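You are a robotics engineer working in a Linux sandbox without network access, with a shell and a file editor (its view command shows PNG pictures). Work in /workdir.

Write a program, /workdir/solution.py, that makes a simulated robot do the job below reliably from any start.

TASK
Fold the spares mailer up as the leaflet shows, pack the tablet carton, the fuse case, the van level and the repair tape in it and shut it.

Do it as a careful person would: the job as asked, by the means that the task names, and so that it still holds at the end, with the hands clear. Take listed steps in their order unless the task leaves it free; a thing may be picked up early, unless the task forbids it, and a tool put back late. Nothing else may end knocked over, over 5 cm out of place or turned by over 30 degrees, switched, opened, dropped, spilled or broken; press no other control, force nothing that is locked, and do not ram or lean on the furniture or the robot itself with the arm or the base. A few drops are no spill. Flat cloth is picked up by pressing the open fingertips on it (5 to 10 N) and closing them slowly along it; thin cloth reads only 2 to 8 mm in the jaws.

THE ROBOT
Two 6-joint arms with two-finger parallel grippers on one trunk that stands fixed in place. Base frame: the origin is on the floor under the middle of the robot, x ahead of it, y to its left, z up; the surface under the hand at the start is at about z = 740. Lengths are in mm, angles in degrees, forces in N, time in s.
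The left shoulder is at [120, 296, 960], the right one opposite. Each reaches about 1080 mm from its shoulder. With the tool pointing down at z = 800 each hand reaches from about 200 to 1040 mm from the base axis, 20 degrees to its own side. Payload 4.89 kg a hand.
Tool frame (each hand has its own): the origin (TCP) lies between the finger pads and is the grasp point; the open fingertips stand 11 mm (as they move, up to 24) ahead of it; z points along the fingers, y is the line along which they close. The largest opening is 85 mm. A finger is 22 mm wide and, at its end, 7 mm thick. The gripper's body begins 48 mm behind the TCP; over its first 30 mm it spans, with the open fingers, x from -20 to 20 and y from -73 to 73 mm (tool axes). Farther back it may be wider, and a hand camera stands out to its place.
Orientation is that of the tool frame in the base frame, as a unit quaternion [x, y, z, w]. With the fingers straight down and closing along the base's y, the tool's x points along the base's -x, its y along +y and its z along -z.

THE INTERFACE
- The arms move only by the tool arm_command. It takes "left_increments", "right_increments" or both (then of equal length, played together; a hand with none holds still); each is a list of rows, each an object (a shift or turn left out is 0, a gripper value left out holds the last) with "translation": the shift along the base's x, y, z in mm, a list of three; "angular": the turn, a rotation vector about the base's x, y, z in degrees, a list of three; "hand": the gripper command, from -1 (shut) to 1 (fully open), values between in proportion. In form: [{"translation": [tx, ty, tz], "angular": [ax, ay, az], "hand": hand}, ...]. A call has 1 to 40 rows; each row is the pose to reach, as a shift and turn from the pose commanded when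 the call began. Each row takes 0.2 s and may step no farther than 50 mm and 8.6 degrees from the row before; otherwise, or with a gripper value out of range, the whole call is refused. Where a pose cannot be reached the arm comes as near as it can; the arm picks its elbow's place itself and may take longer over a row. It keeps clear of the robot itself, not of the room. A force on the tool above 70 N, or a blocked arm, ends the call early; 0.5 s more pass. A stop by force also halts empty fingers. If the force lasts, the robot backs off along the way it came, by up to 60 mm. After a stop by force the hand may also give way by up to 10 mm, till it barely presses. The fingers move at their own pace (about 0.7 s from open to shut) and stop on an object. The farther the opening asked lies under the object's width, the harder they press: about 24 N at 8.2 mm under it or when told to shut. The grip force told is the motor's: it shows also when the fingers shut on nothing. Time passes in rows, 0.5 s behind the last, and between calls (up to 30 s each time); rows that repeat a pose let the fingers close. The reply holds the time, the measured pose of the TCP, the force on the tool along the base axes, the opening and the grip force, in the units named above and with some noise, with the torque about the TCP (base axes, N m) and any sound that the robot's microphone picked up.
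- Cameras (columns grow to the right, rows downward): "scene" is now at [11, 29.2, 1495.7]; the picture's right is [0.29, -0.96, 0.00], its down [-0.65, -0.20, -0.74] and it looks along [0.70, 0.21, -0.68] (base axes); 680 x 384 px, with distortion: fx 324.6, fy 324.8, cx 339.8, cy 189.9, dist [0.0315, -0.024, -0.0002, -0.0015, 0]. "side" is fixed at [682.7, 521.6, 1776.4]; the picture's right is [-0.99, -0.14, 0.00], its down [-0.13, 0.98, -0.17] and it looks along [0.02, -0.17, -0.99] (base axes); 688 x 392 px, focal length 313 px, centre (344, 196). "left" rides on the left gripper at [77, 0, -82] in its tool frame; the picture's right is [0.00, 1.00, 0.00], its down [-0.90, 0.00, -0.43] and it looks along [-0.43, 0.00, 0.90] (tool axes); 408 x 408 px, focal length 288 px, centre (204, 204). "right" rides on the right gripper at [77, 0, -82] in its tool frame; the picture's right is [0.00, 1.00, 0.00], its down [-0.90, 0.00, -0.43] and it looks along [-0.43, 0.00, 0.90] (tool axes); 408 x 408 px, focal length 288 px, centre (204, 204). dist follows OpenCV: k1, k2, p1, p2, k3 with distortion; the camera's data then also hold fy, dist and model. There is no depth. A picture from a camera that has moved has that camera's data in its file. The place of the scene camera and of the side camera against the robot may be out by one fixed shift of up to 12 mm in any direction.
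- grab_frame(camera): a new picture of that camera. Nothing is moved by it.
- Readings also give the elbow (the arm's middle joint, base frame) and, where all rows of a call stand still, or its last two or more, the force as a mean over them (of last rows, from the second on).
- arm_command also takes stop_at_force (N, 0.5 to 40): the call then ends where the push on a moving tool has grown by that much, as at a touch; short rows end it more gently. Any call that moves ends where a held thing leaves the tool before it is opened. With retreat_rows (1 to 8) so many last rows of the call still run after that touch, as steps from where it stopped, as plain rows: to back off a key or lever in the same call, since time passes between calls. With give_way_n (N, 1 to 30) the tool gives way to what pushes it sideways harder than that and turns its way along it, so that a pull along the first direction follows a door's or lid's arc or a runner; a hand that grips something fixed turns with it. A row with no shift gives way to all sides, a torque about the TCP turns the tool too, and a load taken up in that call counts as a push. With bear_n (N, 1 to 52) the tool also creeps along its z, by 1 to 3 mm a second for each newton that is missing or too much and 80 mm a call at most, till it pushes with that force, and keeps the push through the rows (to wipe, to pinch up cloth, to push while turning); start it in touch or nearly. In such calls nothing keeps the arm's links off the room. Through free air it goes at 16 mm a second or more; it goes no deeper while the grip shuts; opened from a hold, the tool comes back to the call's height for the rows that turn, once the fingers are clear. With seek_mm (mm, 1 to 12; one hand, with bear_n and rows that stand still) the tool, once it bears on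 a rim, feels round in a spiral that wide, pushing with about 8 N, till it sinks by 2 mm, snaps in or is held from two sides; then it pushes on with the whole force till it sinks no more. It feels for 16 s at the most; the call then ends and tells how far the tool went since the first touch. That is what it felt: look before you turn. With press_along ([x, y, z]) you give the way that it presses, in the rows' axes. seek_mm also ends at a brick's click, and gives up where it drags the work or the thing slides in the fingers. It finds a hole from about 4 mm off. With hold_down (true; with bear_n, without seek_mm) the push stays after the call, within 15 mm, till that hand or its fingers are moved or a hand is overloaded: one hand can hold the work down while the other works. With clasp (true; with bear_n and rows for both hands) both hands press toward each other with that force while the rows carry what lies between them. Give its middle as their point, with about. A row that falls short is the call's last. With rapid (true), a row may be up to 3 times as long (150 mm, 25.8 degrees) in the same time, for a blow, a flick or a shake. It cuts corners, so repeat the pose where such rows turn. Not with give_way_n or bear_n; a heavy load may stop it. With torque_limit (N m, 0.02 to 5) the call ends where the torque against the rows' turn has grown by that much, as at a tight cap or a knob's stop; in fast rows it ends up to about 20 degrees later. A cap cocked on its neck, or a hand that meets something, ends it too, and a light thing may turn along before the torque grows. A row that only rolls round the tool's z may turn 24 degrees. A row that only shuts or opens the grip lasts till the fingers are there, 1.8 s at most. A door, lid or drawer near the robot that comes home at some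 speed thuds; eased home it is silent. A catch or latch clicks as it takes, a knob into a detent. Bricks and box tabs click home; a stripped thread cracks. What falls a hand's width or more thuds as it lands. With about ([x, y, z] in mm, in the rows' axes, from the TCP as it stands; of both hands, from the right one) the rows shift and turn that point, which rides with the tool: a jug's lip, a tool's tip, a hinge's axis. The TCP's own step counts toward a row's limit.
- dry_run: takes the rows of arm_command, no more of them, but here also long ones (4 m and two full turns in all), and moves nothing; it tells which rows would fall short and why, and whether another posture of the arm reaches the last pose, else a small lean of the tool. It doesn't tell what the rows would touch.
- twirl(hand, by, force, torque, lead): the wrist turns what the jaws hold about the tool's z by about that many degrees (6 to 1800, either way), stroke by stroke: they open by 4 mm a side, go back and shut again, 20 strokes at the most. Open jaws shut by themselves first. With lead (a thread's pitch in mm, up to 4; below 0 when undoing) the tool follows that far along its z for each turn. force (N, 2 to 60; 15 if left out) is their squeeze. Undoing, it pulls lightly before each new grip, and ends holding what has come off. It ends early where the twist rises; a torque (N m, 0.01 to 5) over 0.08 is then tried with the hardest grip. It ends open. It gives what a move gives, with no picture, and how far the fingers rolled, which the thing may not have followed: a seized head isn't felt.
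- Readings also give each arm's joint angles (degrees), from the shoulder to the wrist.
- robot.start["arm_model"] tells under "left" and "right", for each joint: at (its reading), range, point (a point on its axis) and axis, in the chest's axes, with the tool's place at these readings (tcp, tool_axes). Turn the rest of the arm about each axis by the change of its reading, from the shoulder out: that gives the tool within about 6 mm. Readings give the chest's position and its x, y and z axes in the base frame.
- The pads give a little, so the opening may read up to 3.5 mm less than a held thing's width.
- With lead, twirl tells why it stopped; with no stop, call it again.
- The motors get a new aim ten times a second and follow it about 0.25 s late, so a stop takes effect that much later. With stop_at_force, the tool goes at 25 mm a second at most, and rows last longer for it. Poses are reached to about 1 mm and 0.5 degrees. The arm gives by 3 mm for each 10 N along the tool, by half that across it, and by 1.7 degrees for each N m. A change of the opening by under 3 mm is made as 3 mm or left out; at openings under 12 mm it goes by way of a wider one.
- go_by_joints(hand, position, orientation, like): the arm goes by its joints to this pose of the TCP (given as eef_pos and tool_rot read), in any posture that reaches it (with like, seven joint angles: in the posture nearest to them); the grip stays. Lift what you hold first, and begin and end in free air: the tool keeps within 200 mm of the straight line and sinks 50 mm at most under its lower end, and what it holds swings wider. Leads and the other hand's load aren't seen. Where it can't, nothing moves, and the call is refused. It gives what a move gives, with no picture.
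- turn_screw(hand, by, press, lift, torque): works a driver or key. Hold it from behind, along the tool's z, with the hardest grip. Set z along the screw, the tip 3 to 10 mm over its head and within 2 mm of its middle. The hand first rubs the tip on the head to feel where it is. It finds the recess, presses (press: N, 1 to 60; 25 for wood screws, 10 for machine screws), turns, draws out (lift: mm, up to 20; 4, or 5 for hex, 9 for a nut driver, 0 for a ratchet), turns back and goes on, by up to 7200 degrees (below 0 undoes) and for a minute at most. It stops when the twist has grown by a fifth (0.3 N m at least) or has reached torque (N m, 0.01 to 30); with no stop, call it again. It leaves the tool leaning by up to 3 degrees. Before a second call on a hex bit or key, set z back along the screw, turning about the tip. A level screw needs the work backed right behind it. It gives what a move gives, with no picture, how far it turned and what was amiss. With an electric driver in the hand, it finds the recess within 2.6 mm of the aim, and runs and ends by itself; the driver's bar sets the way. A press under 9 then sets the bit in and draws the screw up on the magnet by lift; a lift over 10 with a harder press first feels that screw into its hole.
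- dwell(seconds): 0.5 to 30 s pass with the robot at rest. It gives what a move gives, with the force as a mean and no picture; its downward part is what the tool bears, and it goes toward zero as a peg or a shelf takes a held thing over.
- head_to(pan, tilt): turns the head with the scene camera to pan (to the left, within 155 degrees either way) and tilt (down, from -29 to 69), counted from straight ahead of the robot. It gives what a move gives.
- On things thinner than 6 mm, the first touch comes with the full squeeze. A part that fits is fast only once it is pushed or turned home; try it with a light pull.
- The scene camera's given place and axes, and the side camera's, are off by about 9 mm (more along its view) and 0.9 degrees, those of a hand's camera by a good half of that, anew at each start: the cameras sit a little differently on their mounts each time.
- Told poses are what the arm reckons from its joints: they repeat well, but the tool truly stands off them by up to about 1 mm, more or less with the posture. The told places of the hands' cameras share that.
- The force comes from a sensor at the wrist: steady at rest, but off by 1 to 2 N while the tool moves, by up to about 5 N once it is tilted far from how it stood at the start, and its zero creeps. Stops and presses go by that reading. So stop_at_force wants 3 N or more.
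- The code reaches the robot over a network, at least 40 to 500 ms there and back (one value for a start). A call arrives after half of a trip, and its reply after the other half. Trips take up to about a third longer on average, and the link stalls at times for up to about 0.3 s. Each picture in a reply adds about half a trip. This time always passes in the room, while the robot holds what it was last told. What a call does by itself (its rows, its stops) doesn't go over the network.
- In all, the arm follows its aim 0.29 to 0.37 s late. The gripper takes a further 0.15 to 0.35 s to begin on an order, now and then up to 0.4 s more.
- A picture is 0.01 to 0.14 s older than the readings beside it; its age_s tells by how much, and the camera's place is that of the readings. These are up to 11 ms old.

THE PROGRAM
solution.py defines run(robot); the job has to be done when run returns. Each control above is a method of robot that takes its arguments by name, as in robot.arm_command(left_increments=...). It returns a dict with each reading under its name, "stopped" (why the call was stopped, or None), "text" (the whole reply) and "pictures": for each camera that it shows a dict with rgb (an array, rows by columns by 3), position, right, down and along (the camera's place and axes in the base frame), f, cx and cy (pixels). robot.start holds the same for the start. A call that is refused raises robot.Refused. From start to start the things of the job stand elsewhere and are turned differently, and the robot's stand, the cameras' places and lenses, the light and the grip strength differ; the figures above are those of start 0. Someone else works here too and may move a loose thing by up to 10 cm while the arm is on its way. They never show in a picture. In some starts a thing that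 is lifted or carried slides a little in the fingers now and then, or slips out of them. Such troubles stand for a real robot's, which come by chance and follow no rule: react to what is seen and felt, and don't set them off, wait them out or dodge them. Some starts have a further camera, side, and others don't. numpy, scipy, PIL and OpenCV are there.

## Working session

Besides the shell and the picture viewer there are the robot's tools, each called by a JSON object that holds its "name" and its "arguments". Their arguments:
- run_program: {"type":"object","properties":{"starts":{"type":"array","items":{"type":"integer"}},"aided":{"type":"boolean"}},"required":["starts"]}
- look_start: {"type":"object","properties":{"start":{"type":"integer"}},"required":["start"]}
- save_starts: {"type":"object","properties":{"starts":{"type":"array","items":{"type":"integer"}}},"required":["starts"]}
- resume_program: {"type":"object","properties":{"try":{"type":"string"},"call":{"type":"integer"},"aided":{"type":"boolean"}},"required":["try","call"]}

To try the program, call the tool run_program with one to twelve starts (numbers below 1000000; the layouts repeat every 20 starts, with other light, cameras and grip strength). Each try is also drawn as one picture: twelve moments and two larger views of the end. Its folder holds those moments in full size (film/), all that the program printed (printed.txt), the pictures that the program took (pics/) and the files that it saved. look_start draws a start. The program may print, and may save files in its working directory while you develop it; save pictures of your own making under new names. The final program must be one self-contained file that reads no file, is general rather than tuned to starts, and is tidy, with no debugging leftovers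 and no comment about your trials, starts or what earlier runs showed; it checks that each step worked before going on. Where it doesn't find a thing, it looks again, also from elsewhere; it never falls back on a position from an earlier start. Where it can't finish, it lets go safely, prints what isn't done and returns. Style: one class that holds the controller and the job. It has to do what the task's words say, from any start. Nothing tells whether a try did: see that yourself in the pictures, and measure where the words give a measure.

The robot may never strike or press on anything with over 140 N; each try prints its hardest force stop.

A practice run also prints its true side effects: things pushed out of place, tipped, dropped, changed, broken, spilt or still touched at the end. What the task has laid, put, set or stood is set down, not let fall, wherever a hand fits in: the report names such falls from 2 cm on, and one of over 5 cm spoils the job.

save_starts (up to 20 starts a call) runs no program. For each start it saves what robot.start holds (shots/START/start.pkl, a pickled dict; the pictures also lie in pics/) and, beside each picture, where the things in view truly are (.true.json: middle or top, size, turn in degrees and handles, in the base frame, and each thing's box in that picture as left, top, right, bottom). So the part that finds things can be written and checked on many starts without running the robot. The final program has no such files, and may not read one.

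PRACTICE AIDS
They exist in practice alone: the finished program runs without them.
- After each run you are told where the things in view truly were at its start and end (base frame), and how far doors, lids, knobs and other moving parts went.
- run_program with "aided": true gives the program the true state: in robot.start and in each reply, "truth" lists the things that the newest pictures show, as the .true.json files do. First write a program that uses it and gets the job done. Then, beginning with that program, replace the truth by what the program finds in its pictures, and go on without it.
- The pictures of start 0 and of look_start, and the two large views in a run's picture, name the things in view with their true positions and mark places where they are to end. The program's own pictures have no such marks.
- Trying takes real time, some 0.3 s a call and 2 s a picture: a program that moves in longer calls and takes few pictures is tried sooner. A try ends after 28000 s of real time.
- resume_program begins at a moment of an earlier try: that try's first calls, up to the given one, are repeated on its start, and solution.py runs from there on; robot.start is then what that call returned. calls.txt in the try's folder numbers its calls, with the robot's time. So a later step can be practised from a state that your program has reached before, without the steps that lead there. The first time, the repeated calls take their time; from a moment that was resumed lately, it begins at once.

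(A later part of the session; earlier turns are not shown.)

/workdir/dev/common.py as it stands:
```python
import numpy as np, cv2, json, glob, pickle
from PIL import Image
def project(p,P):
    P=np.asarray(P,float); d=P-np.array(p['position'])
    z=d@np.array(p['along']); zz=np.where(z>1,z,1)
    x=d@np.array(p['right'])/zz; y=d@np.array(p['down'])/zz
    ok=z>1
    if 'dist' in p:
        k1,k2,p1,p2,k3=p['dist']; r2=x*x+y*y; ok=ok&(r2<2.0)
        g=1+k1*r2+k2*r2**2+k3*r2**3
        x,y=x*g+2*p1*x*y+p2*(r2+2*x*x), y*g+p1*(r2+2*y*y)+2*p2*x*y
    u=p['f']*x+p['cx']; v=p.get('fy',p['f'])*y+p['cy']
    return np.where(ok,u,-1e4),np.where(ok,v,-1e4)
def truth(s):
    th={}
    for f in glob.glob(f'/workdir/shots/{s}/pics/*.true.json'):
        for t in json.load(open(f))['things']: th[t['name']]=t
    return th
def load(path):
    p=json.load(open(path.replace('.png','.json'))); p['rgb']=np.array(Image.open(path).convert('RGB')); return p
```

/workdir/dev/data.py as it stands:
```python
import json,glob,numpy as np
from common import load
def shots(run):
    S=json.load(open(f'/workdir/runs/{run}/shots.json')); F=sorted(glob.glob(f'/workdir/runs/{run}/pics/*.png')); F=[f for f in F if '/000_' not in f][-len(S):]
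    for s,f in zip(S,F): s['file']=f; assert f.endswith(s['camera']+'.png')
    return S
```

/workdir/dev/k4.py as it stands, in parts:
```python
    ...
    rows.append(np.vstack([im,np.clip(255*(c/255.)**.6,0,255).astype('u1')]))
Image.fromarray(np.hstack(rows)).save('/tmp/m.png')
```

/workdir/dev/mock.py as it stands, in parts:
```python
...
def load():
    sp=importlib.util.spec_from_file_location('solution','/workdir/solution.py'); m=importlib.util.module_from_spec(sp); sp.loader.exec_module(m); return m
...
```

{"name": "run_program", "arguments": {"starts": [20,21,23,24,26,29,32,34,38,39], "aided": true}}

```text
start 20: the program ran to its end; ended at 45 s after 30 calls; force stops 0; side effects: none; picture: runs/021_start20/film.png
truly, at the start (base frame, mm): spares mailer middle [752.0, 404.0, 741.0], turned -103.0 degrees; tablet carton middle [1110.0, 373.0, 749.0], turned -134.0 degrees; spares mailer inside top [755.0, 403.0, 743.0], turned -103.0 degrees; fuse case middle [925.0, 605.0, 749.0], turned 14.0 degrees; van level middle [775.0, 108.0, 748.0], turned 84.0 degrees; repair tape middle [590.0, 99.0, 749.0], turned 19.0 degrees; spares mailer right inner wall middle [707.0, 217.0, 741.0], turned to 0.0 degrees (shut 90.0, open 0.0); spares mailer right wall top middle [715.0, 248.0, 741.0], turned to 0.0 degrees (shut 90.0, open 0.0); spares mailer right front ear middle [642.0, 307.0, 741.0], turned to -0.0 degrees (shut 90.0, open 0.0); spares mailer front wall middle [669.0, 423.0, 741.0], turned to 0.0 degrees (shut 90.0, open 0.0); spares mailer right outer wall middle [722.0, 280.0, 741.0], turned to -0.0 degrees (shut 90.0, open 0.0); spares mailer left front ear middle [697.0, 540.0, 741.0], turned to -0.0 degrees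 (shut 90.0, open 0.0); spares mailer right back ear middle [806.0, 268.0, 741.0], turned to 0.0 degrees (shut 90.0, open 0.0); spares mailer left outer wall middle [781.0, 528.0, 741.0], turned to -0.0 degrees (shut 90.0, open 0.0); spares mailer left wall top middle [788.0, 559.0, 741.0], turned to 0.0 degrees (shut 90.0, open 0.0)
truly, at the end (base frame, mm): spares mailer middle [752.0, 404.0, 741.0], turned -103.0 degrees; tablet carton middle [1110.0, 373.0, 749.0], turned -134.0 degrees; spares mailer inside top [755.0, 403.0, 743.0], turned -103.0 degrees; fuse case middle [925.0, 605.0, 749.0], turned 14.0 degrees; van level middle [775.0, 108.0, 748.0], turned 84.0 degrees; repair tape middle [590.0, 99.0, 749.0], turned 19.0 degrees; spares mailer left inner wall middle [796.0, 590.0, 741.0], turned to 0.0 degrees (shut 90.0, open 0.0); spares mailer left back ear middle [861.0, 501.0, 741.0], turned to 0.0 degrees (shut 90.0, open 0.0); spares mailer left wall top middle [788.0, 559.0, 741.0], turned to 0.0 degrees (shut 90.0, open 0.0); spares mailer left lid wing middle [942.0, 470.0, 741.0], turned to 0.0 degrees (shut 90.0, open 0.0); spares mailer left outer wall middle [781.0, 528.0, 741.0], turned to -0.0 degrees (shut 90.0, open 0.0); spares mailer left front ear middle [697.0, 540.0, 741.0], turned to -0.0 degrees (shut 90.0, open 0.0); spares mailer back wall middle [835.0, 384.0, 741.0], turned to -0.0 degrees (shut 90.0, open 0.0); spares mailer lid middle [917.0, 365.0, 741.0], turned to -0.0 degrees (shut 90.0, open 0.0); spares mailer tuck flap middle [995.0, 346.0, 741.0], turned to -0.0 degrees (shut 90.0, open 0.0); spares mailer front wall middle [669.0, 423.0, 741.0], turned to 0.0 degrees (shut 90.0, open 0.0)
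truly, parts that move: spares mailer right inner wall turns from 90 (shut) to 0 (open) degrees: 0 at the start, 0 to 0 on the way, 0 at the end; spares mailer right wall top turns from 90 (shut) to 0 (open) degrees: 0 at the start, 0 to 0 on the way, 0 at the end; spares mailer right front ear turns from 90 (shut) to 0 (open) degrees: -0 at the start, -0 to -0 on the way, -0 at the end; spares mailer front wall turns from 90 (shut) to 0 (open) degrees: 0 at the start, 0 to 0 on the way, 0 at the end; spares mailer right outer wall turns from 90 (shut) to 0 (open) degrees: -0 at the start, -0 to -0 on the way, -0 at the end; spares mailer left front ear turns from 90 (shut) to 0 (open) degrees: -0 at the start, -0 to -0 on the way, -0 at the end; spares mailer right back ear turns from 90 (shut) to 0 (open) degrees: 0 at the start, 0 to 0 on the way, 0 at the end; spares mailer left outer wall turns from 90 (shut) to 0 (open) degrees: -0 at the start, -0 to -0 on the way, -0 at the end

start 21: the program ran to its end; ended at 48 s after 30 calls; force stops 0; side effects: none; picture: runs/021_start21/film.png
truly, at the start (base frame, mm): spares mailer middle [755.0, 407.0, 741.0], turned -130.0 degrees; tablet carton middle [1003.0, 647.0, 749.0], turned 34.0 degrees; spares mailer inside top [758.0, 405.0, 743.0], turned -130.0 degrees; fuse case middle [1089.0, 455.0, 749.0], turned 41.0 degrees; van level middle [657.0, 154.0, 748.0], turned 85.0 degrees; repair tape middle [651.0, 16.0, 749.0], turned -153.0 degrees; spares mailer front wall middle [690.0, 463.0, 741.0], turned to 0.0 degrees (shut 90.0, open 0.0); spares mailer right front ear middle [613.0, 371.0, 741.0], turned to -0.0 degrees (shut 90.0, open 0.0); spares mailer left front ear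 middle [768.0, 553.0, 741.0], turned to -0.0 degrees (shut 90.0, open 0.0); spares mailer right outer wall middle [672.0, 310.0, 741.0], turned to -0.0 degrees (shut 90.0, open 0.0); spares mailer left outer wall middle [837.0, 504.0, 741.0], turned to -0.0 degrees (shut 90.0, open 0.0); spares mailer right wall top middle [651.0, 286.0, 741.0], turned to 0.0 degrees (shut 90.0, open 0.0); spares mailer left wall top middle [858.0, 529.0, 741.0], turned to 0.0 degrees (shut 90.0, open 0.0); spares mailer right inner wall middle [631.0, 261.0, 741.0], turned to 0.0 degrees (shut 90.0, open 0.0); spares mailer left inner wall middle [879.0, 553.0, 741.0], turned to 0.0 degrees (shut 90.0, open 0.0); spares mailer back wall middle [820.0, 352.0, 741.0], turned to -0.0 degrees (shut 90.0, open 0.0)
truly, at the end (base frame, mm): spares mailer middle [755.0, 407.0, 741.0], turned -130.0 degrees; tablet carton middle [1003.0, 647.0, 749.0], turned 34.0 degrees; spares mailer inside top [758.0, 405.0, 743.0], turned -130.0 degrees; fuse case middle [1089.0, 455.0, 749.0], turned 41.0 degrees; van level middle [657.0, 154.0, 748.0], turned 85.0 degrees; repair tape middle [651.0, 16.0, 749.0], turned -153.0 degrees; spares mailer left lid wing middle [955.0, 379.0, 741.0], turned to 0.0 degrees (shut 90.0, open 0.0); spares mailer left back ear middle [896.0, 444.0, 741.0], turned to 0.0 degrees (shut 90.0, open 0.0); spares mailer left inner wall middle [879.0, 553.0, 741.0], turned to 0.0 degrees (shut 90.0, open 0.0); spares mailer left wall top middle [858.0, 529.0, 741.0], turned to 0.0 degrees (shut 90.0, open 0.0); spares mailer left outer wall middle [837.0, 504.0, 741.0], turned to -0.0 degrees (shut 90.0, open 0.0); spares mailer lid middle [884.0, 298.0, 741.0],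 turned to -0.0 degrees (shut 90.0, open 0.0); spares mailer tuck flap middle [945.0, 246.0, 741.0], turned to -0.0 degrees (shut 90.0, open 0.0); spares mailer back wall middle [820.0, 352.0, 741.0], turned to -0.0 degrees (shut 90.0, open 0.0); spares mailer left front ear middle [768.0, 553.0, 741.0], turned to -0.0 degrees (shut 90.0, open 0.0); spares mailer right lid wing middle [814.0, 214.0, 741.0], turned to 0.0 degrees (shut 90.0, open 0.0)
truly, parts that move: spares mailer front wall turns from 90 (shut) to 0 (open) degrees: 0 at the start, 0 to 0 on the way, 0 at the end; spares mailer right front ear turns from 90 (shut) to 0 (open) degrees: -0 at the start, -0 to -0 on the way, -0 at the end; spares mailer left front ear turns from 90 (shut) to 0 (open) degrees: -0 at the start, -0 to -0 on the way, -0 at the end; spares mailer right outer wall turns from 90 (shut) to 0 (open) degrees: -0 at the start, -0 to -0 on the way, -0 at the end; spares mailer left outer wall turns from 90 (shut) to 0 (open) degrees: -0 at the start, -0 to -0 on the way, -0 at the end; spares mailer right wall top turns from 90 (shut) to 0 (open) degrees: 0 at the start, 0 to 0 on the way, 0 at the end; spares mailer left wall top turns from 90 (shut) to 0 (open) degrees: 0 at the start, 0 to 0 on the way, 0 at the end; spares mailer right inner wall turns from 90 (shut) to 0 (open) degrees: 0 at the start, 0 to 0 on the way, 0 at the end

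start 23: the program ran to its end; ended at 41 s after 30 calls; force stops 0; side effects: none; picture: runs/021_start23/film.png
truly, at the start (base frame, mm): spares mailer middle [722.0, 257.0, 741.0], turned -96.0 degrees; tablet carton middle [1092.0, 431.0, 749.0], turned -130.0 degrees; spares mailer inside top [726.0, 257.0, 743.0], turned -96.0 degrees; fuse case middle [918.0, 428.0, 749.0], turned -116.0 degrees; van level middle [601.0, 60.0, 748.0], turned -62.0 degrees; repair tape middle [793.0, 46.0, 749.0], turned 62.0 degrees; spares mailer left front ear middle [651.0, 385.0, 741.0], turned to -0.0 degrees (shut 90.0, open 0.0); spares mailer right inner wall middle [701.0, 67.0, 741.0], turned to 0.0 degrees (shut 90.0, open 0.0); spares mailer left inner wall middle [742.0, 448.0, 741.0], turned to 0.0 degrees (shut 90.0, open 0.0); spares mailer left wall top middle [739.0, 416.0, 741.0], turned to 0.0 degrees (shut 90.0, open 0.0); spares mailer right wall top middle [705.0, 98.0, 741.0], turned to 0.0 degrees (shut 90.0, open 0.0); spares mailer right front ear middle [625.0, 147.0, 741.0], turned to -0.0 degrees (shut 90.0, open 0.0); spares mailer left outer wall middle [735.0, 384.0, 741.0], turned to -0.0 degrees (shut 90.0, open 0.0); spares mailer front wall middle [637.0, 266.0, 741.0], turned to 0.0 degrees (shut 90.0, open 0.0); spares mailer right outer wall middle [708.0, 131.0, 741.0], turned to -0.0 degrees (shut 90.0, open 0.0); spares mailer right back ear middle [793.0, 129.0, 741.0], turned to 0.0 degrees (shut 90.0, open 0.0)
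truly, at the end (base frame, mm): spares mailer middle [722.0, 257.0, 741.0], turned -96.0 degrees; tablet carton middle [1092.0, 431.0, 749.0], turned -130.0 degrees; spares mailer inside top [726.0, 257.0, 743.0], turned -96.0 degrees; fuse case middle [918.0, 428.0, 749.0], turned -116.0 degrees; van level middle [601.0, 60.0, 748.0], turned -62.0 degrees; repair tape middle [793.0, 46.0, 749.0], turned 62.0 degrees; spares mailer left lid wing middle [903.0, 347.0, 741.0], turned to 0.0 degrees (shut 90.0, open 0.0); spares mailer left back ear middle [818.0, 368.0, 741.0], turned to 0.0 degrees (shut 90.0, open 0.0); spares mailer left inner wall middle [742.0, 448.0, 741.0], turned to 0.0 degrees (shut 90.0, open 0.0); spares mailer left wall top middle [739.0, 416.0, 741.0], turned to 0.0 degrees (shut 90.0, open 0.0); spares mailer left outer wall middle [735.0, 384.0, 741.0], turned to -0.0 degrees (shut 90.0, open 0.0); spares mailer lid middle [890.0, 239.0, 741.0], turned to -0.0 degrees (shut 90.0, open 0.0); spares mailer back wall middle [807.0, 248.0, 741.0], turned to -0.0 degrees (shut 90.0, open 0.0); spares mailer tuck flap middle [970.0, 231.0, 741.0], turned to -0.0 degrees (shut 90.0, open 0.0); spares mailer left front ear middle [651.0, 385.0, 741.0], turned to -0.0 degrees (shut 90.0, open 0.0); spares mailer right lid wing middle [880.0, 132.0, 741.0], turned to 0.0 degrees (shut 90.0, open 0.0)
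truly, parts that move: spares mailer left front ear turns from 90 (shut) to 0 (open) degrees: -0 at the start, -0 to -0 on the way, -0 at the end; spares mailer right inner wall turns from 90 (shut) to 0 (open) degrees: 0 at the start, 0 to 0 on the way, 0 at the end; spares mailer left inner wall turns from 90 (shut) to 0 (open) degrees: 0 at the start, 0 to 0 on the way, 0 at the end; spares mailer left wall top turns from 90 (shut) to 0 (open) degrees: 0 at the start, 0 to 0 on the way, 0 at the end; spares mailer right wall top turns from 90 (shut) to 0 (open) degrees: 0 at the start, 0 to 0 on the way, 0 at the end; spares mailer right front ear turns from 90 (shut) to 0 (open) degrees: -0 at the start, -0 to -0 on the way, -0 at the end; spares mailer left outer wall turns from 90 (shut) to 0 (open) degrees: -0 at the start, -0 to -0 on the way, -0 at the end; spares mailer front wall turns from 90 (shut) to 0 (open) degrees: 0 at the start, 0 to 0 on the way, 0 at the end

start 24: the program ran to its end; ended at 47 s after 30 calls; force stops 0; side effects: none; picture: runs/021_start24/film.png
truly, at the start (base frame, mm): spares mailer middle [779.0, 151.0, 741.0], turned -173.0 degrees; tablet carton middle [1025.0, -16.0, 749.0], turned 1.0 degrees; spares mailer inside top [779.0, 147.0, 743.0], turned -173.0 degrees; fuse case middle [1059.0, 198.0, 749.0], turned 129.0 degrees; van level middle [467.0, 126.0, 748.0], turned -37.0 degrees; repair tape middle [583.0, -121.0, 749.0], turned -21.0 degrees; leaflet middle [740.0, -310.0, 873.0], turned -178.0 degrees; spares mailer right lid wing middle [692.0, -31.0, 741.0], turned to 0.0 degrees (shut 90.0, open 0.0); spares mailer right back ear middle [670.0, 53.0, 741.0], turned to 0.0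 degrees (shut 90.0, open 0.0); spares mailer right front ear middle [649.0, 220.0, 741.0], turned to -0.0 degrees (shut 90.0, open 0.0); spares mailer tuck flap middle [810.0, -96.0, 741.0], turned to -0.0 degrees (shut 90.0, open 0.0); spares mailer right inner wall middle [588.0, 128.0, 741.0], turned to 0.0 degrees (shut 90.0, open 0.0); spares mailer lid middle [800.0, -17.0, 741.0], turned to -0.0 degrees (shut 90.0, open 0.0); spares mailer right wall top middle [620.0, 132.0, 741.0], turned to 0.0 degrees (shut 90.0, open 0.0); spares mailer right outer wall middle [652.0, 136.0, 741.0], turned to -0.0 degrees (shut 90.0, open 0.0); spares mailer back wall middle [789.0, 66.0, 741.0], turned to -0.0 degrees (shut 90.0, open 0.0)
truly, at the end (base frame, mm): spares mailer middle [779.0, 151.0, 741.0], turned -173.0 degrees; tablet carton middle [1025.0, -16.0, 749.0], turned 1.0 degrees; spares mailer inside top [779.0, 147.0, 743.0], turned -173.0 degrees; fuse case middle [1059.0, 198.0, 749.0], turned 129.0 degrees; van level middle [467.0, 126.0, 748.0], turned -37.0 degrees; repair tape middle [583.0, -121.0, 749.0], turned -21.0 degrees; spares mailer left inner wall middle [969.0, 175.0, 741.0], turned to 0.0 degrees (shut 90.0, open 0.0); spares mailer left wall top middle [937.0, 171.0, 741.0], turned to 0.0 degrees (shut 90.0, open 0.0); spares mailer left outer wall middle [905.0, 167.0, 741.0], turned to -0.0 degrees (shut 90.0, open 0.0); spares mailer left front ear middle [887.0, 250.0, 741.0], turned to -0.0 degrees (shut 90.0, open 0.0); spares mailer left back ear middle [908.0, 83.0, 741.0], turned to 0.0 degrees (shut 90.0, open 0.0); spares mailer left lid wing middle [907.0, -4.0, 741.0], turned to 0.0 degrees (shut 90.0, open 0.0); spares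 mailer front wall middle [768.0, 236.0, 741.0], turned to 0.0 degrees (shut 90.0, open 0.0); spares mailer back wall middle [789.0, 66.0, 741.0], turned to -0.0 degrees (shut 90.0, open 0.0); spares mailer lid middle [800.0, -17.0, 741.0], turned to -0.0 degrees (shut 90.0, open 0.0); spares mailer right front ear middle [649.0, 220.0, 741.0], turned to -0.0 degrees (shut 90.0, open 0.0)
truly, parts that move: spares mailer right lid wing turns from 90 (shut) to 0 (open) degrees: 0 at the start, 0 to 0 on the way, 0 at the end; spares mailer right back ear turns from 90 (shut) to 0 (open) degrees: 0 at the start, 0 to 0 on the way, 0 at the end; spares mailer right front ear turns from 90 (shut) to 0 (open) degrees: -0 at the start, -0 to -0 on the way, -0 at the end; spares mailer tuck flap turns from 90 (shut) to 0 (open) degrees: -0 at the start, -0 to -0 on the way, -0 at the end; spares mailer right inner wall turns from 90 (shut) to 0 (open) degrees: 0 at the start, 0 to 0 on the way, 0 at the end; spares mailer lid turns from 90 (shut) to 0 (open) degrees: -0 at the start, -0 to -0 on the way, -0 at the end; spares mailer right wall top turns from 90 (shut) to 0 (open) degrees: 0 at the start, 0 to 0 on the way, 0 at the end; spares mailer right outer wall turns from 90 (shut) to 0 (open) degrees: -0 at the start, -0 to -0 on the way, -0 at the end

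start 26: the program ran to its end; ended at 47 s after 30 calls; force stops 0; side effects: none; picture: runs/021_start26/film.png
truly, at the start (base frame, mm): spares mailer middle [793.0, 153.0, 741.0], turned -172.0 degrees; tablet carton middle [1019.0, -23.0, 749.0], turned -120.0 degrees; spares mailer inside top [794.0, 149.0, 743.0], turned -172.0 degrees; fuse case middle [1080.0, 147.0, 749.0], turned -123.0 degrees; van level middle [421.0, -6.0, 748.0], turned -75.0 degrees; repair tape middle [610.0, -25.0, 749.0], turned 78.0 degrees; spares mailer right front ear middle [663.0, 220.0, 741.0], turned to -0.0 degrees (shut 90.0, open 0.0); spares mailer right inner wall middle [603.0, 127.0, 741.0], turned to 0.0 degrees (shut 90.0, open 0.0); spares mailer right wall top middle [635.0, 132.0, 741.0], turned to 0.0 degrees (shut 90.0, open 0.0); leaflet middle [951.0, -290.0, 873.0], turned -169.0 degrees; spares mailer right outer wall middle [667.0, 136.0, 741.0], turned to -0.0 degrees (shut 90.0, open 0.0); spares mailer tuck flap middle [827.0, -94.0, 741.0], turned to -0.0 degrees (shut 90.0, open 0.0); spares mailer right lid wing middle [709.0, -30.0, 741.0], turned to 0.0 degrees (shut 90.0, open 0.0); spares mailer front wall middle [782.0, 238.0, 741.0], turned to 0.0 degrees (shut 90.0, open 0.0); spares mailer right back ear middle [686.0, 54.0, 741.0], turned to 0.0 degrees (shut 90.0, open 0.0); spares mailer lid middle [816.0, -15.0, 741.0], turned to -0.0 degrees (shut 90.0, open 0.0)
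truly, at the end (base frame, mm): spares mailer middle [793.0, 153.0, 741.0], turned -172.0 degrees; tablet carton middle [1019.0, -23.0, 749.0], turned -120.0 degrees; spares mailer inside top [794.0, 149.0, 743.0], turned -172.0 degrees; fuse case middle [1080.0, 147.0, 749.0], turned -123.0 degrees; van level middle [421.0, -6.0, 748.0], turned -75.0 degrees; repair tape middle [610.0, -25.0, 749.0], turned 78.0 degrees; spares mailer left inner wall middle [983.0, 179.0, 741.0], turned to 0.0 degrees (shut 90.0, open 0.0); spares mailer left wall top middle [951.0, 175.0, 741.0], turned to 0.0 degrees (shut 90.0, open 0.0); spares mailer left outer wall middle [919.0, 170.0, 741.0], turned to -0.0 degrees (shut 90.0, open 0.0); spares mailer left back ear middle [923.0, 86.0, 741.0], turned to 0.0 degrees (shut 90.0, open 0.0); spares mailer left front ear middle [900.0, 253.0, 741.0], turned to -0.0 degrees (shut 90.0, open 0.0); spares mailer left lid wing middle [923.0, -1.0, 741.0], turned to 0.0 degrees (shut 90.0, open 0.0); spares mailer back wall middle [805.0, 68.0, 741.0], turned to -0.0 degrees (shut 90.0, open 0.0); spares mailer front wall middle [782.0, 238.0, 741.0], turned to 0.0 degrees (shut 90.0, open 0.0); spares mailer lid middle [816.0, -15.0, 741.0], turned to -0.0 degrees (shut 90.0, open 0.0); spares mailer tuck flap middle [827.0, -94.0, 741.0], turned to -0.0 degrees (shut 90.0, open 0.0)
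truly, parts that move: spares mailer right front ear turns from 90 (shut) to 0 (open) degrees: -0 at the start, -0 to -0 on the way, -0 at the end; spares mailer right inner wall turns from 90 (shut) to 0 (open) degrees: 0 at the start, 0 to 0 on the way, 0 at the end; spares mailer right wall top turns from 90 (shut) to 0 (open) degrees: 0 at the start, 0 to 0 on the way, 0 at the end; spares mailer right outer wall turns from 90 (shut) to 0 (open) degrees: -0 at the start, -0 to -0 on the way, -0 at the end; spares mailer tuck flap turns from 90 (shut) to 0 (open) degrees: -0 at the start, -0 to -0 on the way, -0 at the end; spares mailer right lid wing turns from 90 (shut) to 0 (open) degrees: 0 at the start, 0 to 0 on the way, 0 at the end; spares mailer front wall turns from 90 (shut) to 0 (open) degrees: 0 at the start, 0 to 0 on the way, 0 at the end; spares mailer right back ear turns from 90 (shut) to 0 (open) degrees: 0 at the start, 0 to 0 on the way, 0 at the end

start 29: the program ran to its end; ended at 45 s after 30 calls; force stops 0; side effects: none; picture: runs/021_start29/film.png
truly, at the start (base frame, mm): spares mailer middle [775.0, 133.0, 741.0], turned 156.0 degrees; tablet carton middle [1004.0, 180.0, 749.0], turned -24.0 degrees; spares mailer inside top [773.0, 129.0, 743.0], turned 156.0 degrees; fuse case middle [1061.0, -79.0, 749.0], turned -175.0 degrees; van level middle [503.0, 43.0, 748.0], turned 131.0 degrees; repair tape middle [486.0, -49.0, 749.0], turned 37.0 degrees; spares mailer right front ear middle [699.0, 259.0, 741.0], turned to -0.0 degrees (shut 90.0, open 0.0); spares mailer right outer wall middle [658.0, 185.0, 741.0], turned to -0.0 degrees (shut 90.0, open 0.0); spares mailer right wall top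 middle [628.0, 198.0, 741.0], turned to 0.0 degrees (shut 90.0, open 0.0); spares mailer front wall middle [809.0, 211.0, 741.0], turned to 0.0 degrees (shut 90.0, open 0.0); spares mailer right inner wall middle [599.0, 211.0, 741.0], turned to 0.0 degrees (shut 90.0, open 0.0); spares mailer tuck flap middle [673.0, -95.0, 741.0], turned to -0.0 degrees (shut 90.0, open 0.0); spares mailer right lid wing middle [606.0, 21.0, 741.0], turned to 0.0 degrees (shut 90.0, open 0.0); spares mailer right back ear middle [631.0, 105.0, 741.0], turned to 0.0 degrees (shut 90.0, open 0.0); spares mailer lid middle [706.0, -22.0, 741.0], turned to -0.0 degrees (shut 90.0, open 0.0); spares mailer back wall middle [740.0, 55.0, 741.0], turned to -0.0 degrees (shut 90.0, open 0.0)
truly, at the end (base frame, mm): spares mailer middle [775.0, 133.0, 741.0], turned 156.0 degrees; tablet carton middle [1004.0, 180.0, 749.0], turned -24.0 degrees; spares mailer inside top [773.0, 129.0, 743.0], turned 156.0 degrees; fuse case middle [1061.0, -79.0, 749.0], turned -175.0 degrees; van level middle [503.0, 43.0, 748.0], turned 131.0 degrees; repair tape middle [486.0, -49.0, 749.0], turned 37.0 degrees; spares mailer left inner wall middle [950.0, 55.0, 741.0], turned to 0.0 degrees (shut 90.0, open 0.0); spares mailer left wall top middle [921.0, 68.0, 741.0], turned to 0.0 degrees (shut 90.0, open 0.0); spares mailer left back ear middle [850.0, 7.0, 741.0], turned to 0.0 degrees (shut 90.0, open 0.0); spares mailer left outer wall middle [891.0, 81.0, 741.0], turned to -0.0 degrees (shut 90.0, open 0.0); spares mailer left lid wing middle [804.0, -67.0, 741.0], turned to 0.0 degrees (shut 90.0, open 0.0); spares mailer left front ear middle [918.0, 161.0, 741.0], turned to -0.0 degrees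 (shut 90.0, open 0.0); leaflet middle [881.0, -301.0, 873.0], turned -178.0 degrees; spares mailer back wall middle [740.0, 55.0, 741.0], turned to -0.0 degrees (shut 90.0, open 0.0); spares mailer lid middle [706.0, -22.0, 741.0], turned to -0.0 degrees (shut 90.0, open 0.0); spares mailer front wall middle [809.0, 211.0, 741.0], turned to 0.0 degrees (shut 90.0, open 0.0)
truly, parts that move: spares mailer right front ear turns from 90 (shut) to 0 (open) degrees: -0 at the start, -0 to -0 on the way, -0 at the end; spares mailer right outer wall turns from 90 (shut) to 0 (open) degrees: -0 at the start, -0 to -0 on the way, -0 at the end; spares mailer right wall top turns from 90 (shut) to 0 (open) degrees: 0 at the start, 0 to 0 on the way, 0 at the end; spares mailer front wall turns from 90 (shut) to 0 (open) degrees: 0 at the start, 0 to 0 on the way, 0 at the end; spares mailer right inner wall turns from 90 (shut) to 0 (open) degrees: 0 at the start, 0 to 0 on the way, 0 at the end; spares mailer tuck flap turns from 90 (shut) to 0 (open) degrees: -0 at the start, -0 to -0 on the way, -0 at the end; spares mailer right lid wing turns from 90 (shut) to 0 (open) degrees: 0 at the start, 0 to 0 on the way, 0 at the end; spares mailer right back ear turns from 90 (shut) to 0 (open) degrees: 0 at the start, 0 to 0 on the way, 0 at the end

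start 32: the program ran to its end; ended at 45 s after 30 calls; force stops 0; side effects: none; picture: runs/021_start32/film.png
truly, at the start (base frame, mm): spares mailer middle [795.0, 247.0, 741.0], turned -140.0 degrees; tablet carton middle [1072.0, 454.0, 749.0], turned 25.0 degrees; spares mailer inside top [797.0, 244.0, 743.0], turned -140.0 degrees; fuse case middle [1083.0, 255.0, 749.0], turned 1.0 degrees; van level middle [727.0, -150.0, 748.0], turned -89.0 degrees; repair tape middle [923.0, -89.0, 749.0], turned 7.0 degrees; spares mailer right front ear middle [649.0, 235.0, 741.0], turned to -0.0 degrees (shut 90.0, open 0.0); spares mailer front wall middle [740.0, 312.0, 741.0], turned to 0.0 degrees (shut 90.0, open 0.0); spares mailer right wall top middle [672.0, 144.0, 741.0], turned to 0.0 degrees (shut 90.0, open 0.0); spares mailer right outer wall middle [697.0, 165.0, 741.0], turned to -0.0 degrees (shut 90.0, open 0.0); spares mailer right inner wall middle [648.0, 124.0, 741.0], turned to 0.0 degrees (shut 90.0, open 0.0); spares mailer left front ear middle [832.0, 388.0, 741.0], turned to -0.0 degrees (shut 90.0, open 0.0)
truly, at the end (base frame, mm): spares mailer middle [795.0, 247.0, 741.0], turned -140.0 degrees; tablet carton middle [1072.0, 454.0, 749.0], turned 25.0 degrees; spares mailer inside top [797.0, 244.0, 743.0], turned -140.0 degrees; fuse case middle [1083.0, 255.0, 749.0], turned 1.0 degrees; van level middle [727.0, -150.0, 748.0], turned -89.0 degrees; repair tape middle [923.0, -89.0, 749.0], turned 7.0 degrees; spares mailer left back ear middle [941.0, 259.0, 741.0], turned to 0.0 degrees (shut 90.0, open 0.0); spares mailer left lid wing middle [987.0, 186.0, 741.0], turned to 0.0 degrees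 (shut 90.0, open 0.0); spares mailer left inner wall middle [942.0, 370.0, 741.0], turned to 0.0 degrees (shut 90.0, open 0.0); spares mailer left wall top middle [917.0, 350.0, 741.0], turned to 0.0 degrees (shut 90.0, open 0.0); spares mailer left outer wall middle [892.0, 329.0, 741.0], turned to -0.0 degrees (shut 90.0, open 0.0); spares mailer lid middle [903.0, 117.0, 741.0], turned to -0.0 degrees (shut 90.0, open 0.0); spares mailer back wall middle [850.0, 181.0, 741.0], turned to -0.0 degrees (shut 90.0, open 0.0); spares mailer tuck flap middle [955.0, 55.0, 741.0], turned to -0.0 degrees (shut 90.0, open 0.0); spares mailer left front ear middle [832.0, 388.0, 741.0], turned to -0.0 degrees (shut 90.0, open 0.0); spares mailer front wall middle [740.0, 312.0, 741.0], turned to 0.0 degrees (shut 90.0, open 0.0)
truly, parts that move: spares mailer right front ear turns from 90 (shut) to 0 (open) degrees: -0 at the start, -0 to -0 on the way, -0 at the end; spares mailer front wall turns from 90 (shut) to 0 (open) degrees: 0 at the start, 0 to 0 on the way, 0 at the end; spares mailer right wall top turns from 90 (shut) to 0 (open) degrees: 0 at the start, 0 to 0 on the way, 0 at the end; spares mailer right outer wall turns from 90 (shut) to 0 (open) degrees: -0 at the start, -0 to -0 on the way, -0 at the end; spares mailer right inner wall turns from 90 (shut) to 0 (open) degrees: 0 at the start, 0 to 0 on the way, 0 at the end; spares mailer left front ear turns from 90 (shut) to 0 (open) degrees: -0 at the start, -0 to -0 on the way, -0 at the end; spares mailer right back ear turns from 90 (shut) to 0 (open) degrees: 0 at the start, 0 to 0 on the way, 0 at the end; spares mailer right lid wing turns from 90 (shut) to 0 (open) degrees: 0 at the start, 0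 to 0 on the way, 0 at the end

start 34: the program ran to its end; ended at 43 s after 30 calls; force stops 0; side effects: none; picture: runs/021_start34/film.png
truly, at the start (base frame, mm): spares mailer middle [834.0, 398.0, 741.0], turned 124.0 degrees; tablet carton middle [951.0, 622.0, 749.0], turned -82.0 degrees; spares mailer inside top [831.0, 396.0, 743.0], turned 124.0 degrees; fuse case middle [1099.0, 469.0, 749.0], turned 57.0 degrees; van level middle [649.0, 77.0, 748.0], turned -46.0 degrees; repair tape middle [755.0, 73.0, 749.0], turned -153.0 degrees; spares mailer right lid wing middle [632.0, 392.0, 741.0], turned to 0.0 degrees (shut 90.0, open 0.0); spares mailer tuck flap middle [628.0, 258.0, 741.0], turned to -0.0 degrees (shut 90.0, open 0.0); spares mailer right back ear middle [697.0, 450.0, 741.0], turned to 0.0 degrees (shut 90.0, open 0.0); spares mailer left lid wing middle [754.0, 213.0, 741.0], turned to 0.0 degrees (shut 90.0, open 0.0); spares mailer right inner wall middle [726.0, 557.0, 741.0], turned to -0.0 degrees (shut 90.0, open 0.0)
truly, at the end (base frame, mm): spares mailer middle [834.0, 398.0, 741.0], turned 124.0 degrees; tablet carton middle [951.0, 622.0, 749.0], turned -82.0 degrees; spares mailer inside top [831.0, 396.0, 743.0], turned 124.0 degrees; fuse case middle [1099.0, 469.0, 749.0], turned 57.0 degrees; van level middle [649.0, 77.0, 748.0], turned -46.0 degrees; repair tape middle [755.0, 73.0, 749.0], turned -153.0 degrees; spares mailer front wall middle [905.0, 446.0, 741.0], turned to 0.0 degrees (shut 90.0, open 0.0); spares mailer left front ear middle [971.0, 346.0, 741.0], turned to -0.0 degrees (shut 90.0, open 0.0); spares mailer right front ear middle [836.0, 545.0, 741.0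], turned to -0.0 degrees (shut 90.0, open 0.0); spares mailer left outer wall middle [906.0, 293.0, 741.0], turned to -0.0 degrees (shut 90.0, open 0.0); spares mailer left wall top middle [924.0, 266.0, 741.0], turned to 0.0 degrees (shut 90.0, open 0.0); spares mailer left inner wall middle [942.0, 240.0, 741.0], turned to 0.0 degrees (shut 90.0, open 0.0); spares mailer right outer wall middle [763.0, 504.0, 741.0], turned to -0.0 degrees (shut 90.0, open 0.0); spares mailer back wall middle [763.0, 350.0, 741.0], turned to -0.0 degrees (shut 90.0, open 0.0); spares mailer left back ear middle [832.0, 252.0, 741.0], turned to 0.0 degrees (shut 90.0, open 0.0); spares mailer right wall top middle [744.0, 531.0, 741.0], turned to -0.0 degrees (shut 90.0, open 0.0)
truly, parts that move: spares mailer right lid wing turns from 90 (shut) to 0 (open) degrees: 0 at the start, 0 to 0 on the way, 0 at the end; spares mailer tuck flap turns from 90 (shut) to 0 (open) degrees: -0 at the start, -0 to -0 on the way, -0 at the end; spares mailer right back ear turns from 90 (shut) to 0 (open) degrees: 0 at the start, 0 to 0 on the way, 0 at the end; spares mailer left lid wing turns from 90 (shut) to 0 (open) degrees: 0 at the start, 0 to 0 on the way, 0 at the end; spares mailer right inner wall turns from 90 (shut) to 0 (open) degrees: -0 at the start, -0 to -0 on the way, -0 at the end; spares mailer right wall top turns from 90 (shut) to 0 (open) degrees: -0 at the start, -0 to -0 on the way, -0 at the end; spares mailer lid turns from 90 (shut) to 0 (open) degrees: -0 at the start, -0 to -0 on the way, -0 at the end; spares mailer back wall turns from 90 (shut) to 0 (open) degrees: -0 at the start, -0 to -0 on the way, -0 at the end

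start 38: the program ran to its end; ended at 39 s after 30 calls; force stops 0; side effects: none; picture: runs/021_start38/film.png
truly, at the start (base frame, mm): spares mailer middle [741.0, 289.0, 741.0], turned -162.0 degrees; tablet carton middle [1091.0, 542.0, 749.0], turned 160.0 degrees; spares mailer inside top [742.0, 285.0, 743.0], turned -162.0 degrees; fuse case middle [975.0, 464.0, 749.0], turned -152.0 degrees; van level middle [549.0, 110.0, 748.0], turned 58.0 degrees; repair tape middle [659.0, -9.0, 749.0], turned -1.0 degrees; spares mailer right front ear middle [601.0, 333.0, 741.0], turned to -0.0 degrees (shut 90.0, open 0.0); spares mailer right inner wall middle [558.0, 231.0, 741.0], turned to 0.0 degrees (shut 90.0, open 0.0); spares mailer right wall top middle [589.0, 240.0, 741.0], turned to 0.0 degrees (shut 90.0, open 0.0); spares mailer right outer wall middle [619.0, 250.0, 741.0], turned to -0.0 degrees (shut 90.0, open 0.0); spares mailer right lid wing middle [689.0, 93.0, 741.0], turned to 0.0 degrees (shut 90.0, open 0.0); spares mailer front wall middle [715.0, 370.0, 741.0], turned to 0.0 degrees (shut 90.0, open 0.0); spares mailer tuck flap middle [817.0, 51.0, 741.0], turned to -0.0 degrees (shut 90.0, open 0.0); spares mailer right back ear middle [652.0, 172.0, 741.0], turned to 0.0 degrees (shut 90.0, open 0.0); spares mailer lid middle [792.0, 127.0, 741.0], turned to -0.0 degrees (shut 90.0, open 0.0); spares mailer left front ear middle [830.0, 405.0, 741.0], turned to -0.0 degrees (shut 90.0, open 0.0)
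truly, at the end (base frame, mm): spares mailer middle [741.0, 289.0, 741.0], turned -162.0 degrees; tablet carton middle [1091.0, 542.0, 749.0], turned 160.0 degrees; spares mailer inside top [742.0, 285.0, 743.0], turned -162.0 degrees; fuse case middle [975.0, 464.0, 749.0], turned -152.0 degrees; van level middle [549.0, 110.0, 748.0], turned 58.0 degrees; repair tape middle [659.0, -9.0, 749.0], turned -1.0 degrees; spares mailer left inner wall middle [924.0, 347.0, 741.0], turned to 0.0 degrees (shut 90.0, open 0.0); spares mailer left front ear middle [830.0, 405.0, 741.0], turned to -0.0 degrees (shut 90.0, open 0.0); spares mailer left wall top middle [893.0, 337.0, 741.0], turned to 0.0 degrees (shut 90.0, open 0.0); spares mailer left outer wall middle [863.0, 327.0, 741.0], turned to -0.0 degrees (shut 90.0, open 0.0); spares mailer left back ear middle [881.0, 245.0, 741.0], turned to 0.0 degrees (shut 90.0, open 0.0); spares mailer front wall middle [715.0, 370.0, 741.0], turned to 0.0 degrees (shut 90.0, open 0.0); spares mailer left lid wing middle [896.0, 159.0, 741.0], turned to 0.0 degrees (shut 90.0, open 0.0); spares mailer back wall middle [767.0, 207.0, 741.0], turned to -0.0 degrees (shut 90.0, open 0.0); spares mailer lid middle [792.0, 127.0, 741.0], turned to -0.0 degrees (shut 90.0, open 0.0); spares mailer right front ear middle [601.0, 333.0, 741.0], turned to -0.0 degrees (shut 90.0, open 0.0)
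truly, parts that move: spares mailer right front ear turns from 90 (shut) to 0 (open) degrees: -0 at the start, -0 to -0 on the way, -0 at the end; spares mailer right inner wall turns from 90 (shut) to 0 (open) degrees: 0 at the start, 0 to 0 on the way, 0 at the end; spares mailer right wall top turns from 90 (shut) to 0 (open) degrees: 0 at the start, 0 to 0 on the way, 0 at the end; spares mailer right outer wall turns from 90 (shut) to 0 (open) degrees: -0 at the start, -0 to -0 on the way, -0 at the end; spares mailer right lid wing turns from 90 (shut) to 0 (open) degrees: 0 at the start, 0 to 0 on the way, 0 at the end; spares mailer front wall turns from 90 (shut) to 0 (open) degrees: 0 at the start, 0 to 0 on the way, 0 at the end; spares mailer tuck flap turns from 90 (shut) to 0 (open) degrees: -0 at the start, -0 to -0 on the way, -0 at the end; spares mailer right back ear turns from 90 (shut) to 0 (open) degrees: 0 at the start, 0 to 0 on the way, 0 at the end

start 39: the program ran to its end; ended at 48 s after 30 calls; force stops 0; side effects: none; picture: runs/021_start39/film.png
truly, at the start (base frame, mm): spares mailer middle [714.0, 356.0, 741.0], turned -106.0 degrees; tablet carton middle [1063.0, 534.0, 749.0], turned -140.0 degrees; spares mailer inside top [718.0, 355.0, 743.0], turned -106.0 degrees; fuse case middle [1020.0, 415.0, 749.0], turned -99.0 degrees; van level middle [682.0, 41.0, 748.0], turned -113.0 degrees; repair tape middle [790.0, 48.0, 749.0], turned -45.0 degrees; spares mailer left front ear middle [666.0, 494.0, 741.0], turned to -0.0 degrees (shut 90.0, open 0.0); spares mailer front wall middle [632.0, 379.0, 741.0], turned to 0.0 degrees (shut 90.0, open 0.0); spares mailer left outer wall middle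 [749.0, 478.0, 741.0], turned to -0.0 degrees (shut 90.0, open 0.0); spares mailer left wall top middle [758.0, 510.0, 741.0], turned to 0.0 degrees (shut 90.0, open 0.0); spares mailer right inner wall middle [662.0, 171.0, 741.0], turned to 0.0 degrees (shut 90.0, open 0.0); spares mailer left inner wall middle [766.0, 540.0, 741.0], turned to 0.0 degrees (shut 90.0, open 0.0); spares mailer right front ear middle [600.0, 263.0, 741.0], turned to -0.0 degrees (shut 90.0, open 0.0); spares mailer right wall top middle [670.0, 202.0, 741.0], turned to 0.0 degrees (shut 90.0, open 0.0); spares mailer left back ear middle [828.0, 448.0, 741.0], turned to 0.0 degrees (shut 90.0, open 0.0); spares mailer back wall middle [797.0, 332.0, 741.0], turned to -0.0 degrees (shut 90.0, open 0.0)
truly, at the end (base frame, mm): spares mailer middle [714.0, 356.0, 741.0], turned -106.0 degrees; tablet carton middle [1063.0, 534.0, 749.0], turned -140.0 degrees; spares mailer inside top [718.0, 355.0, 743.0], turned -106.0 degrees; fuse case middle [1020.0, 415.0, 749.0], turned -99.0 degrees; van level middle [682.0, 41.0, 748.0], turned -113.0 degrees; repair tape middle [790.0, 48.0, 749.0], turned -45.0 degrees; spares mailer left lid wing middle [908.0, 413.0, 741.0], turned to 0.0 degrees (shut 90.0, open 0.0); spares mailer tuck flap middle [954.0, 288.0, 741.0], turned to -0.0 degrees (shut 90.0, open 0.0); spares mailer lid middle [877.0, 310.0, 741.0], turned to -0.0 degrees (shut 90.0, open 0.0); spares mailer left back ear middle [828.0, 448.0, 741.0], turned to 0.0 degrees (shut 90.0, open 0.0); spares mailer back wall middle [797.0, 332.0, 741.0], turned to -0.0 degrees (shut 90.0, open 0.0); spares mailer left outer wall middle [749.0, 478.0, 741.0], turned to -0.0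 degrees (shut 90.0, open 0.0); spares mailer left wall top middle [758.0, 510.0, 741.0], turned to 0.0 degrees (shut 90.0, open 0.0); spares mailer left inner wall middle [766.0, 540.0, 741.0], turned to 0.0 degrees (shut 90.0, open 0.0); spares mailer right lid wing middle [848.0, 205.0, 741.0], turned to 0.0 degrees (shut 90.0, open 0.0); spares mailer right back ear middle [762.0, 218.0, 741.0], turned to 0.0 degrees (shut 90.0, open 0.0)
truly, parts that move: spares mailer left front ear turns from 90 (shut) to 0 (open) degrees: -0 at the start, -0 to -0 on the way, -0 at the end; spares mailer front wall turns from 90 (shut) to 0 (open) degrees: 0 at the start, 0 to 0 on the way, 0 at the end; spares mailer left outer wall turns from 90 (shut) to 0 (open) degrees: -0 at the start, -0 to -0 on the way, -0 at the end; spares mailer left wall top turns from 90 (shut) to 0 (open) degrees: 0 at the start, 0 to 0 on the way, 0 at the end; spares mailer right inner wall turns from 90 (shut) to 0 (open) degrees: 0 at the start, 0 to 0 on the way, 0 at the end; spares mailer left inner wall turns from 90 (shut) to 0 (open) degrees: 0 at the start, 0 to 0 on the way, 0 at the end; spares mailer right front ear turns from 90 (shut) to 0 (open) degrees: -0 at the start, -0 to -0 on the way, -0 at the end; spares mailer right wall top turns from 90 (shut) to 0 (open) degrees: 0 at the start, 0 to 0 on the way, 0 at the end
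```

```bash
cd /workdir/dev; python3 - <<'E'
from data import *
import cv2
from PIL import Image
out=[]
for n in (20,21,23,26,29,32,34,38,39):
    s=shots(f'021_start{n}')[0]
    im=load(s['file'])['rgb'].copy(); im=cv2.resize(im,(660,373),interpolation=cv2.INTER_AREA); cv2.putText(im,f"{n}",(3,14),0,.5,(255,255,0),1); out.append(im)
Image.fromarray(np.vstack([np.hstack(out[i:i+3]) for i in (0,3,6)])).save('/tmp/m.png')
E
```

```text
(no output)
```

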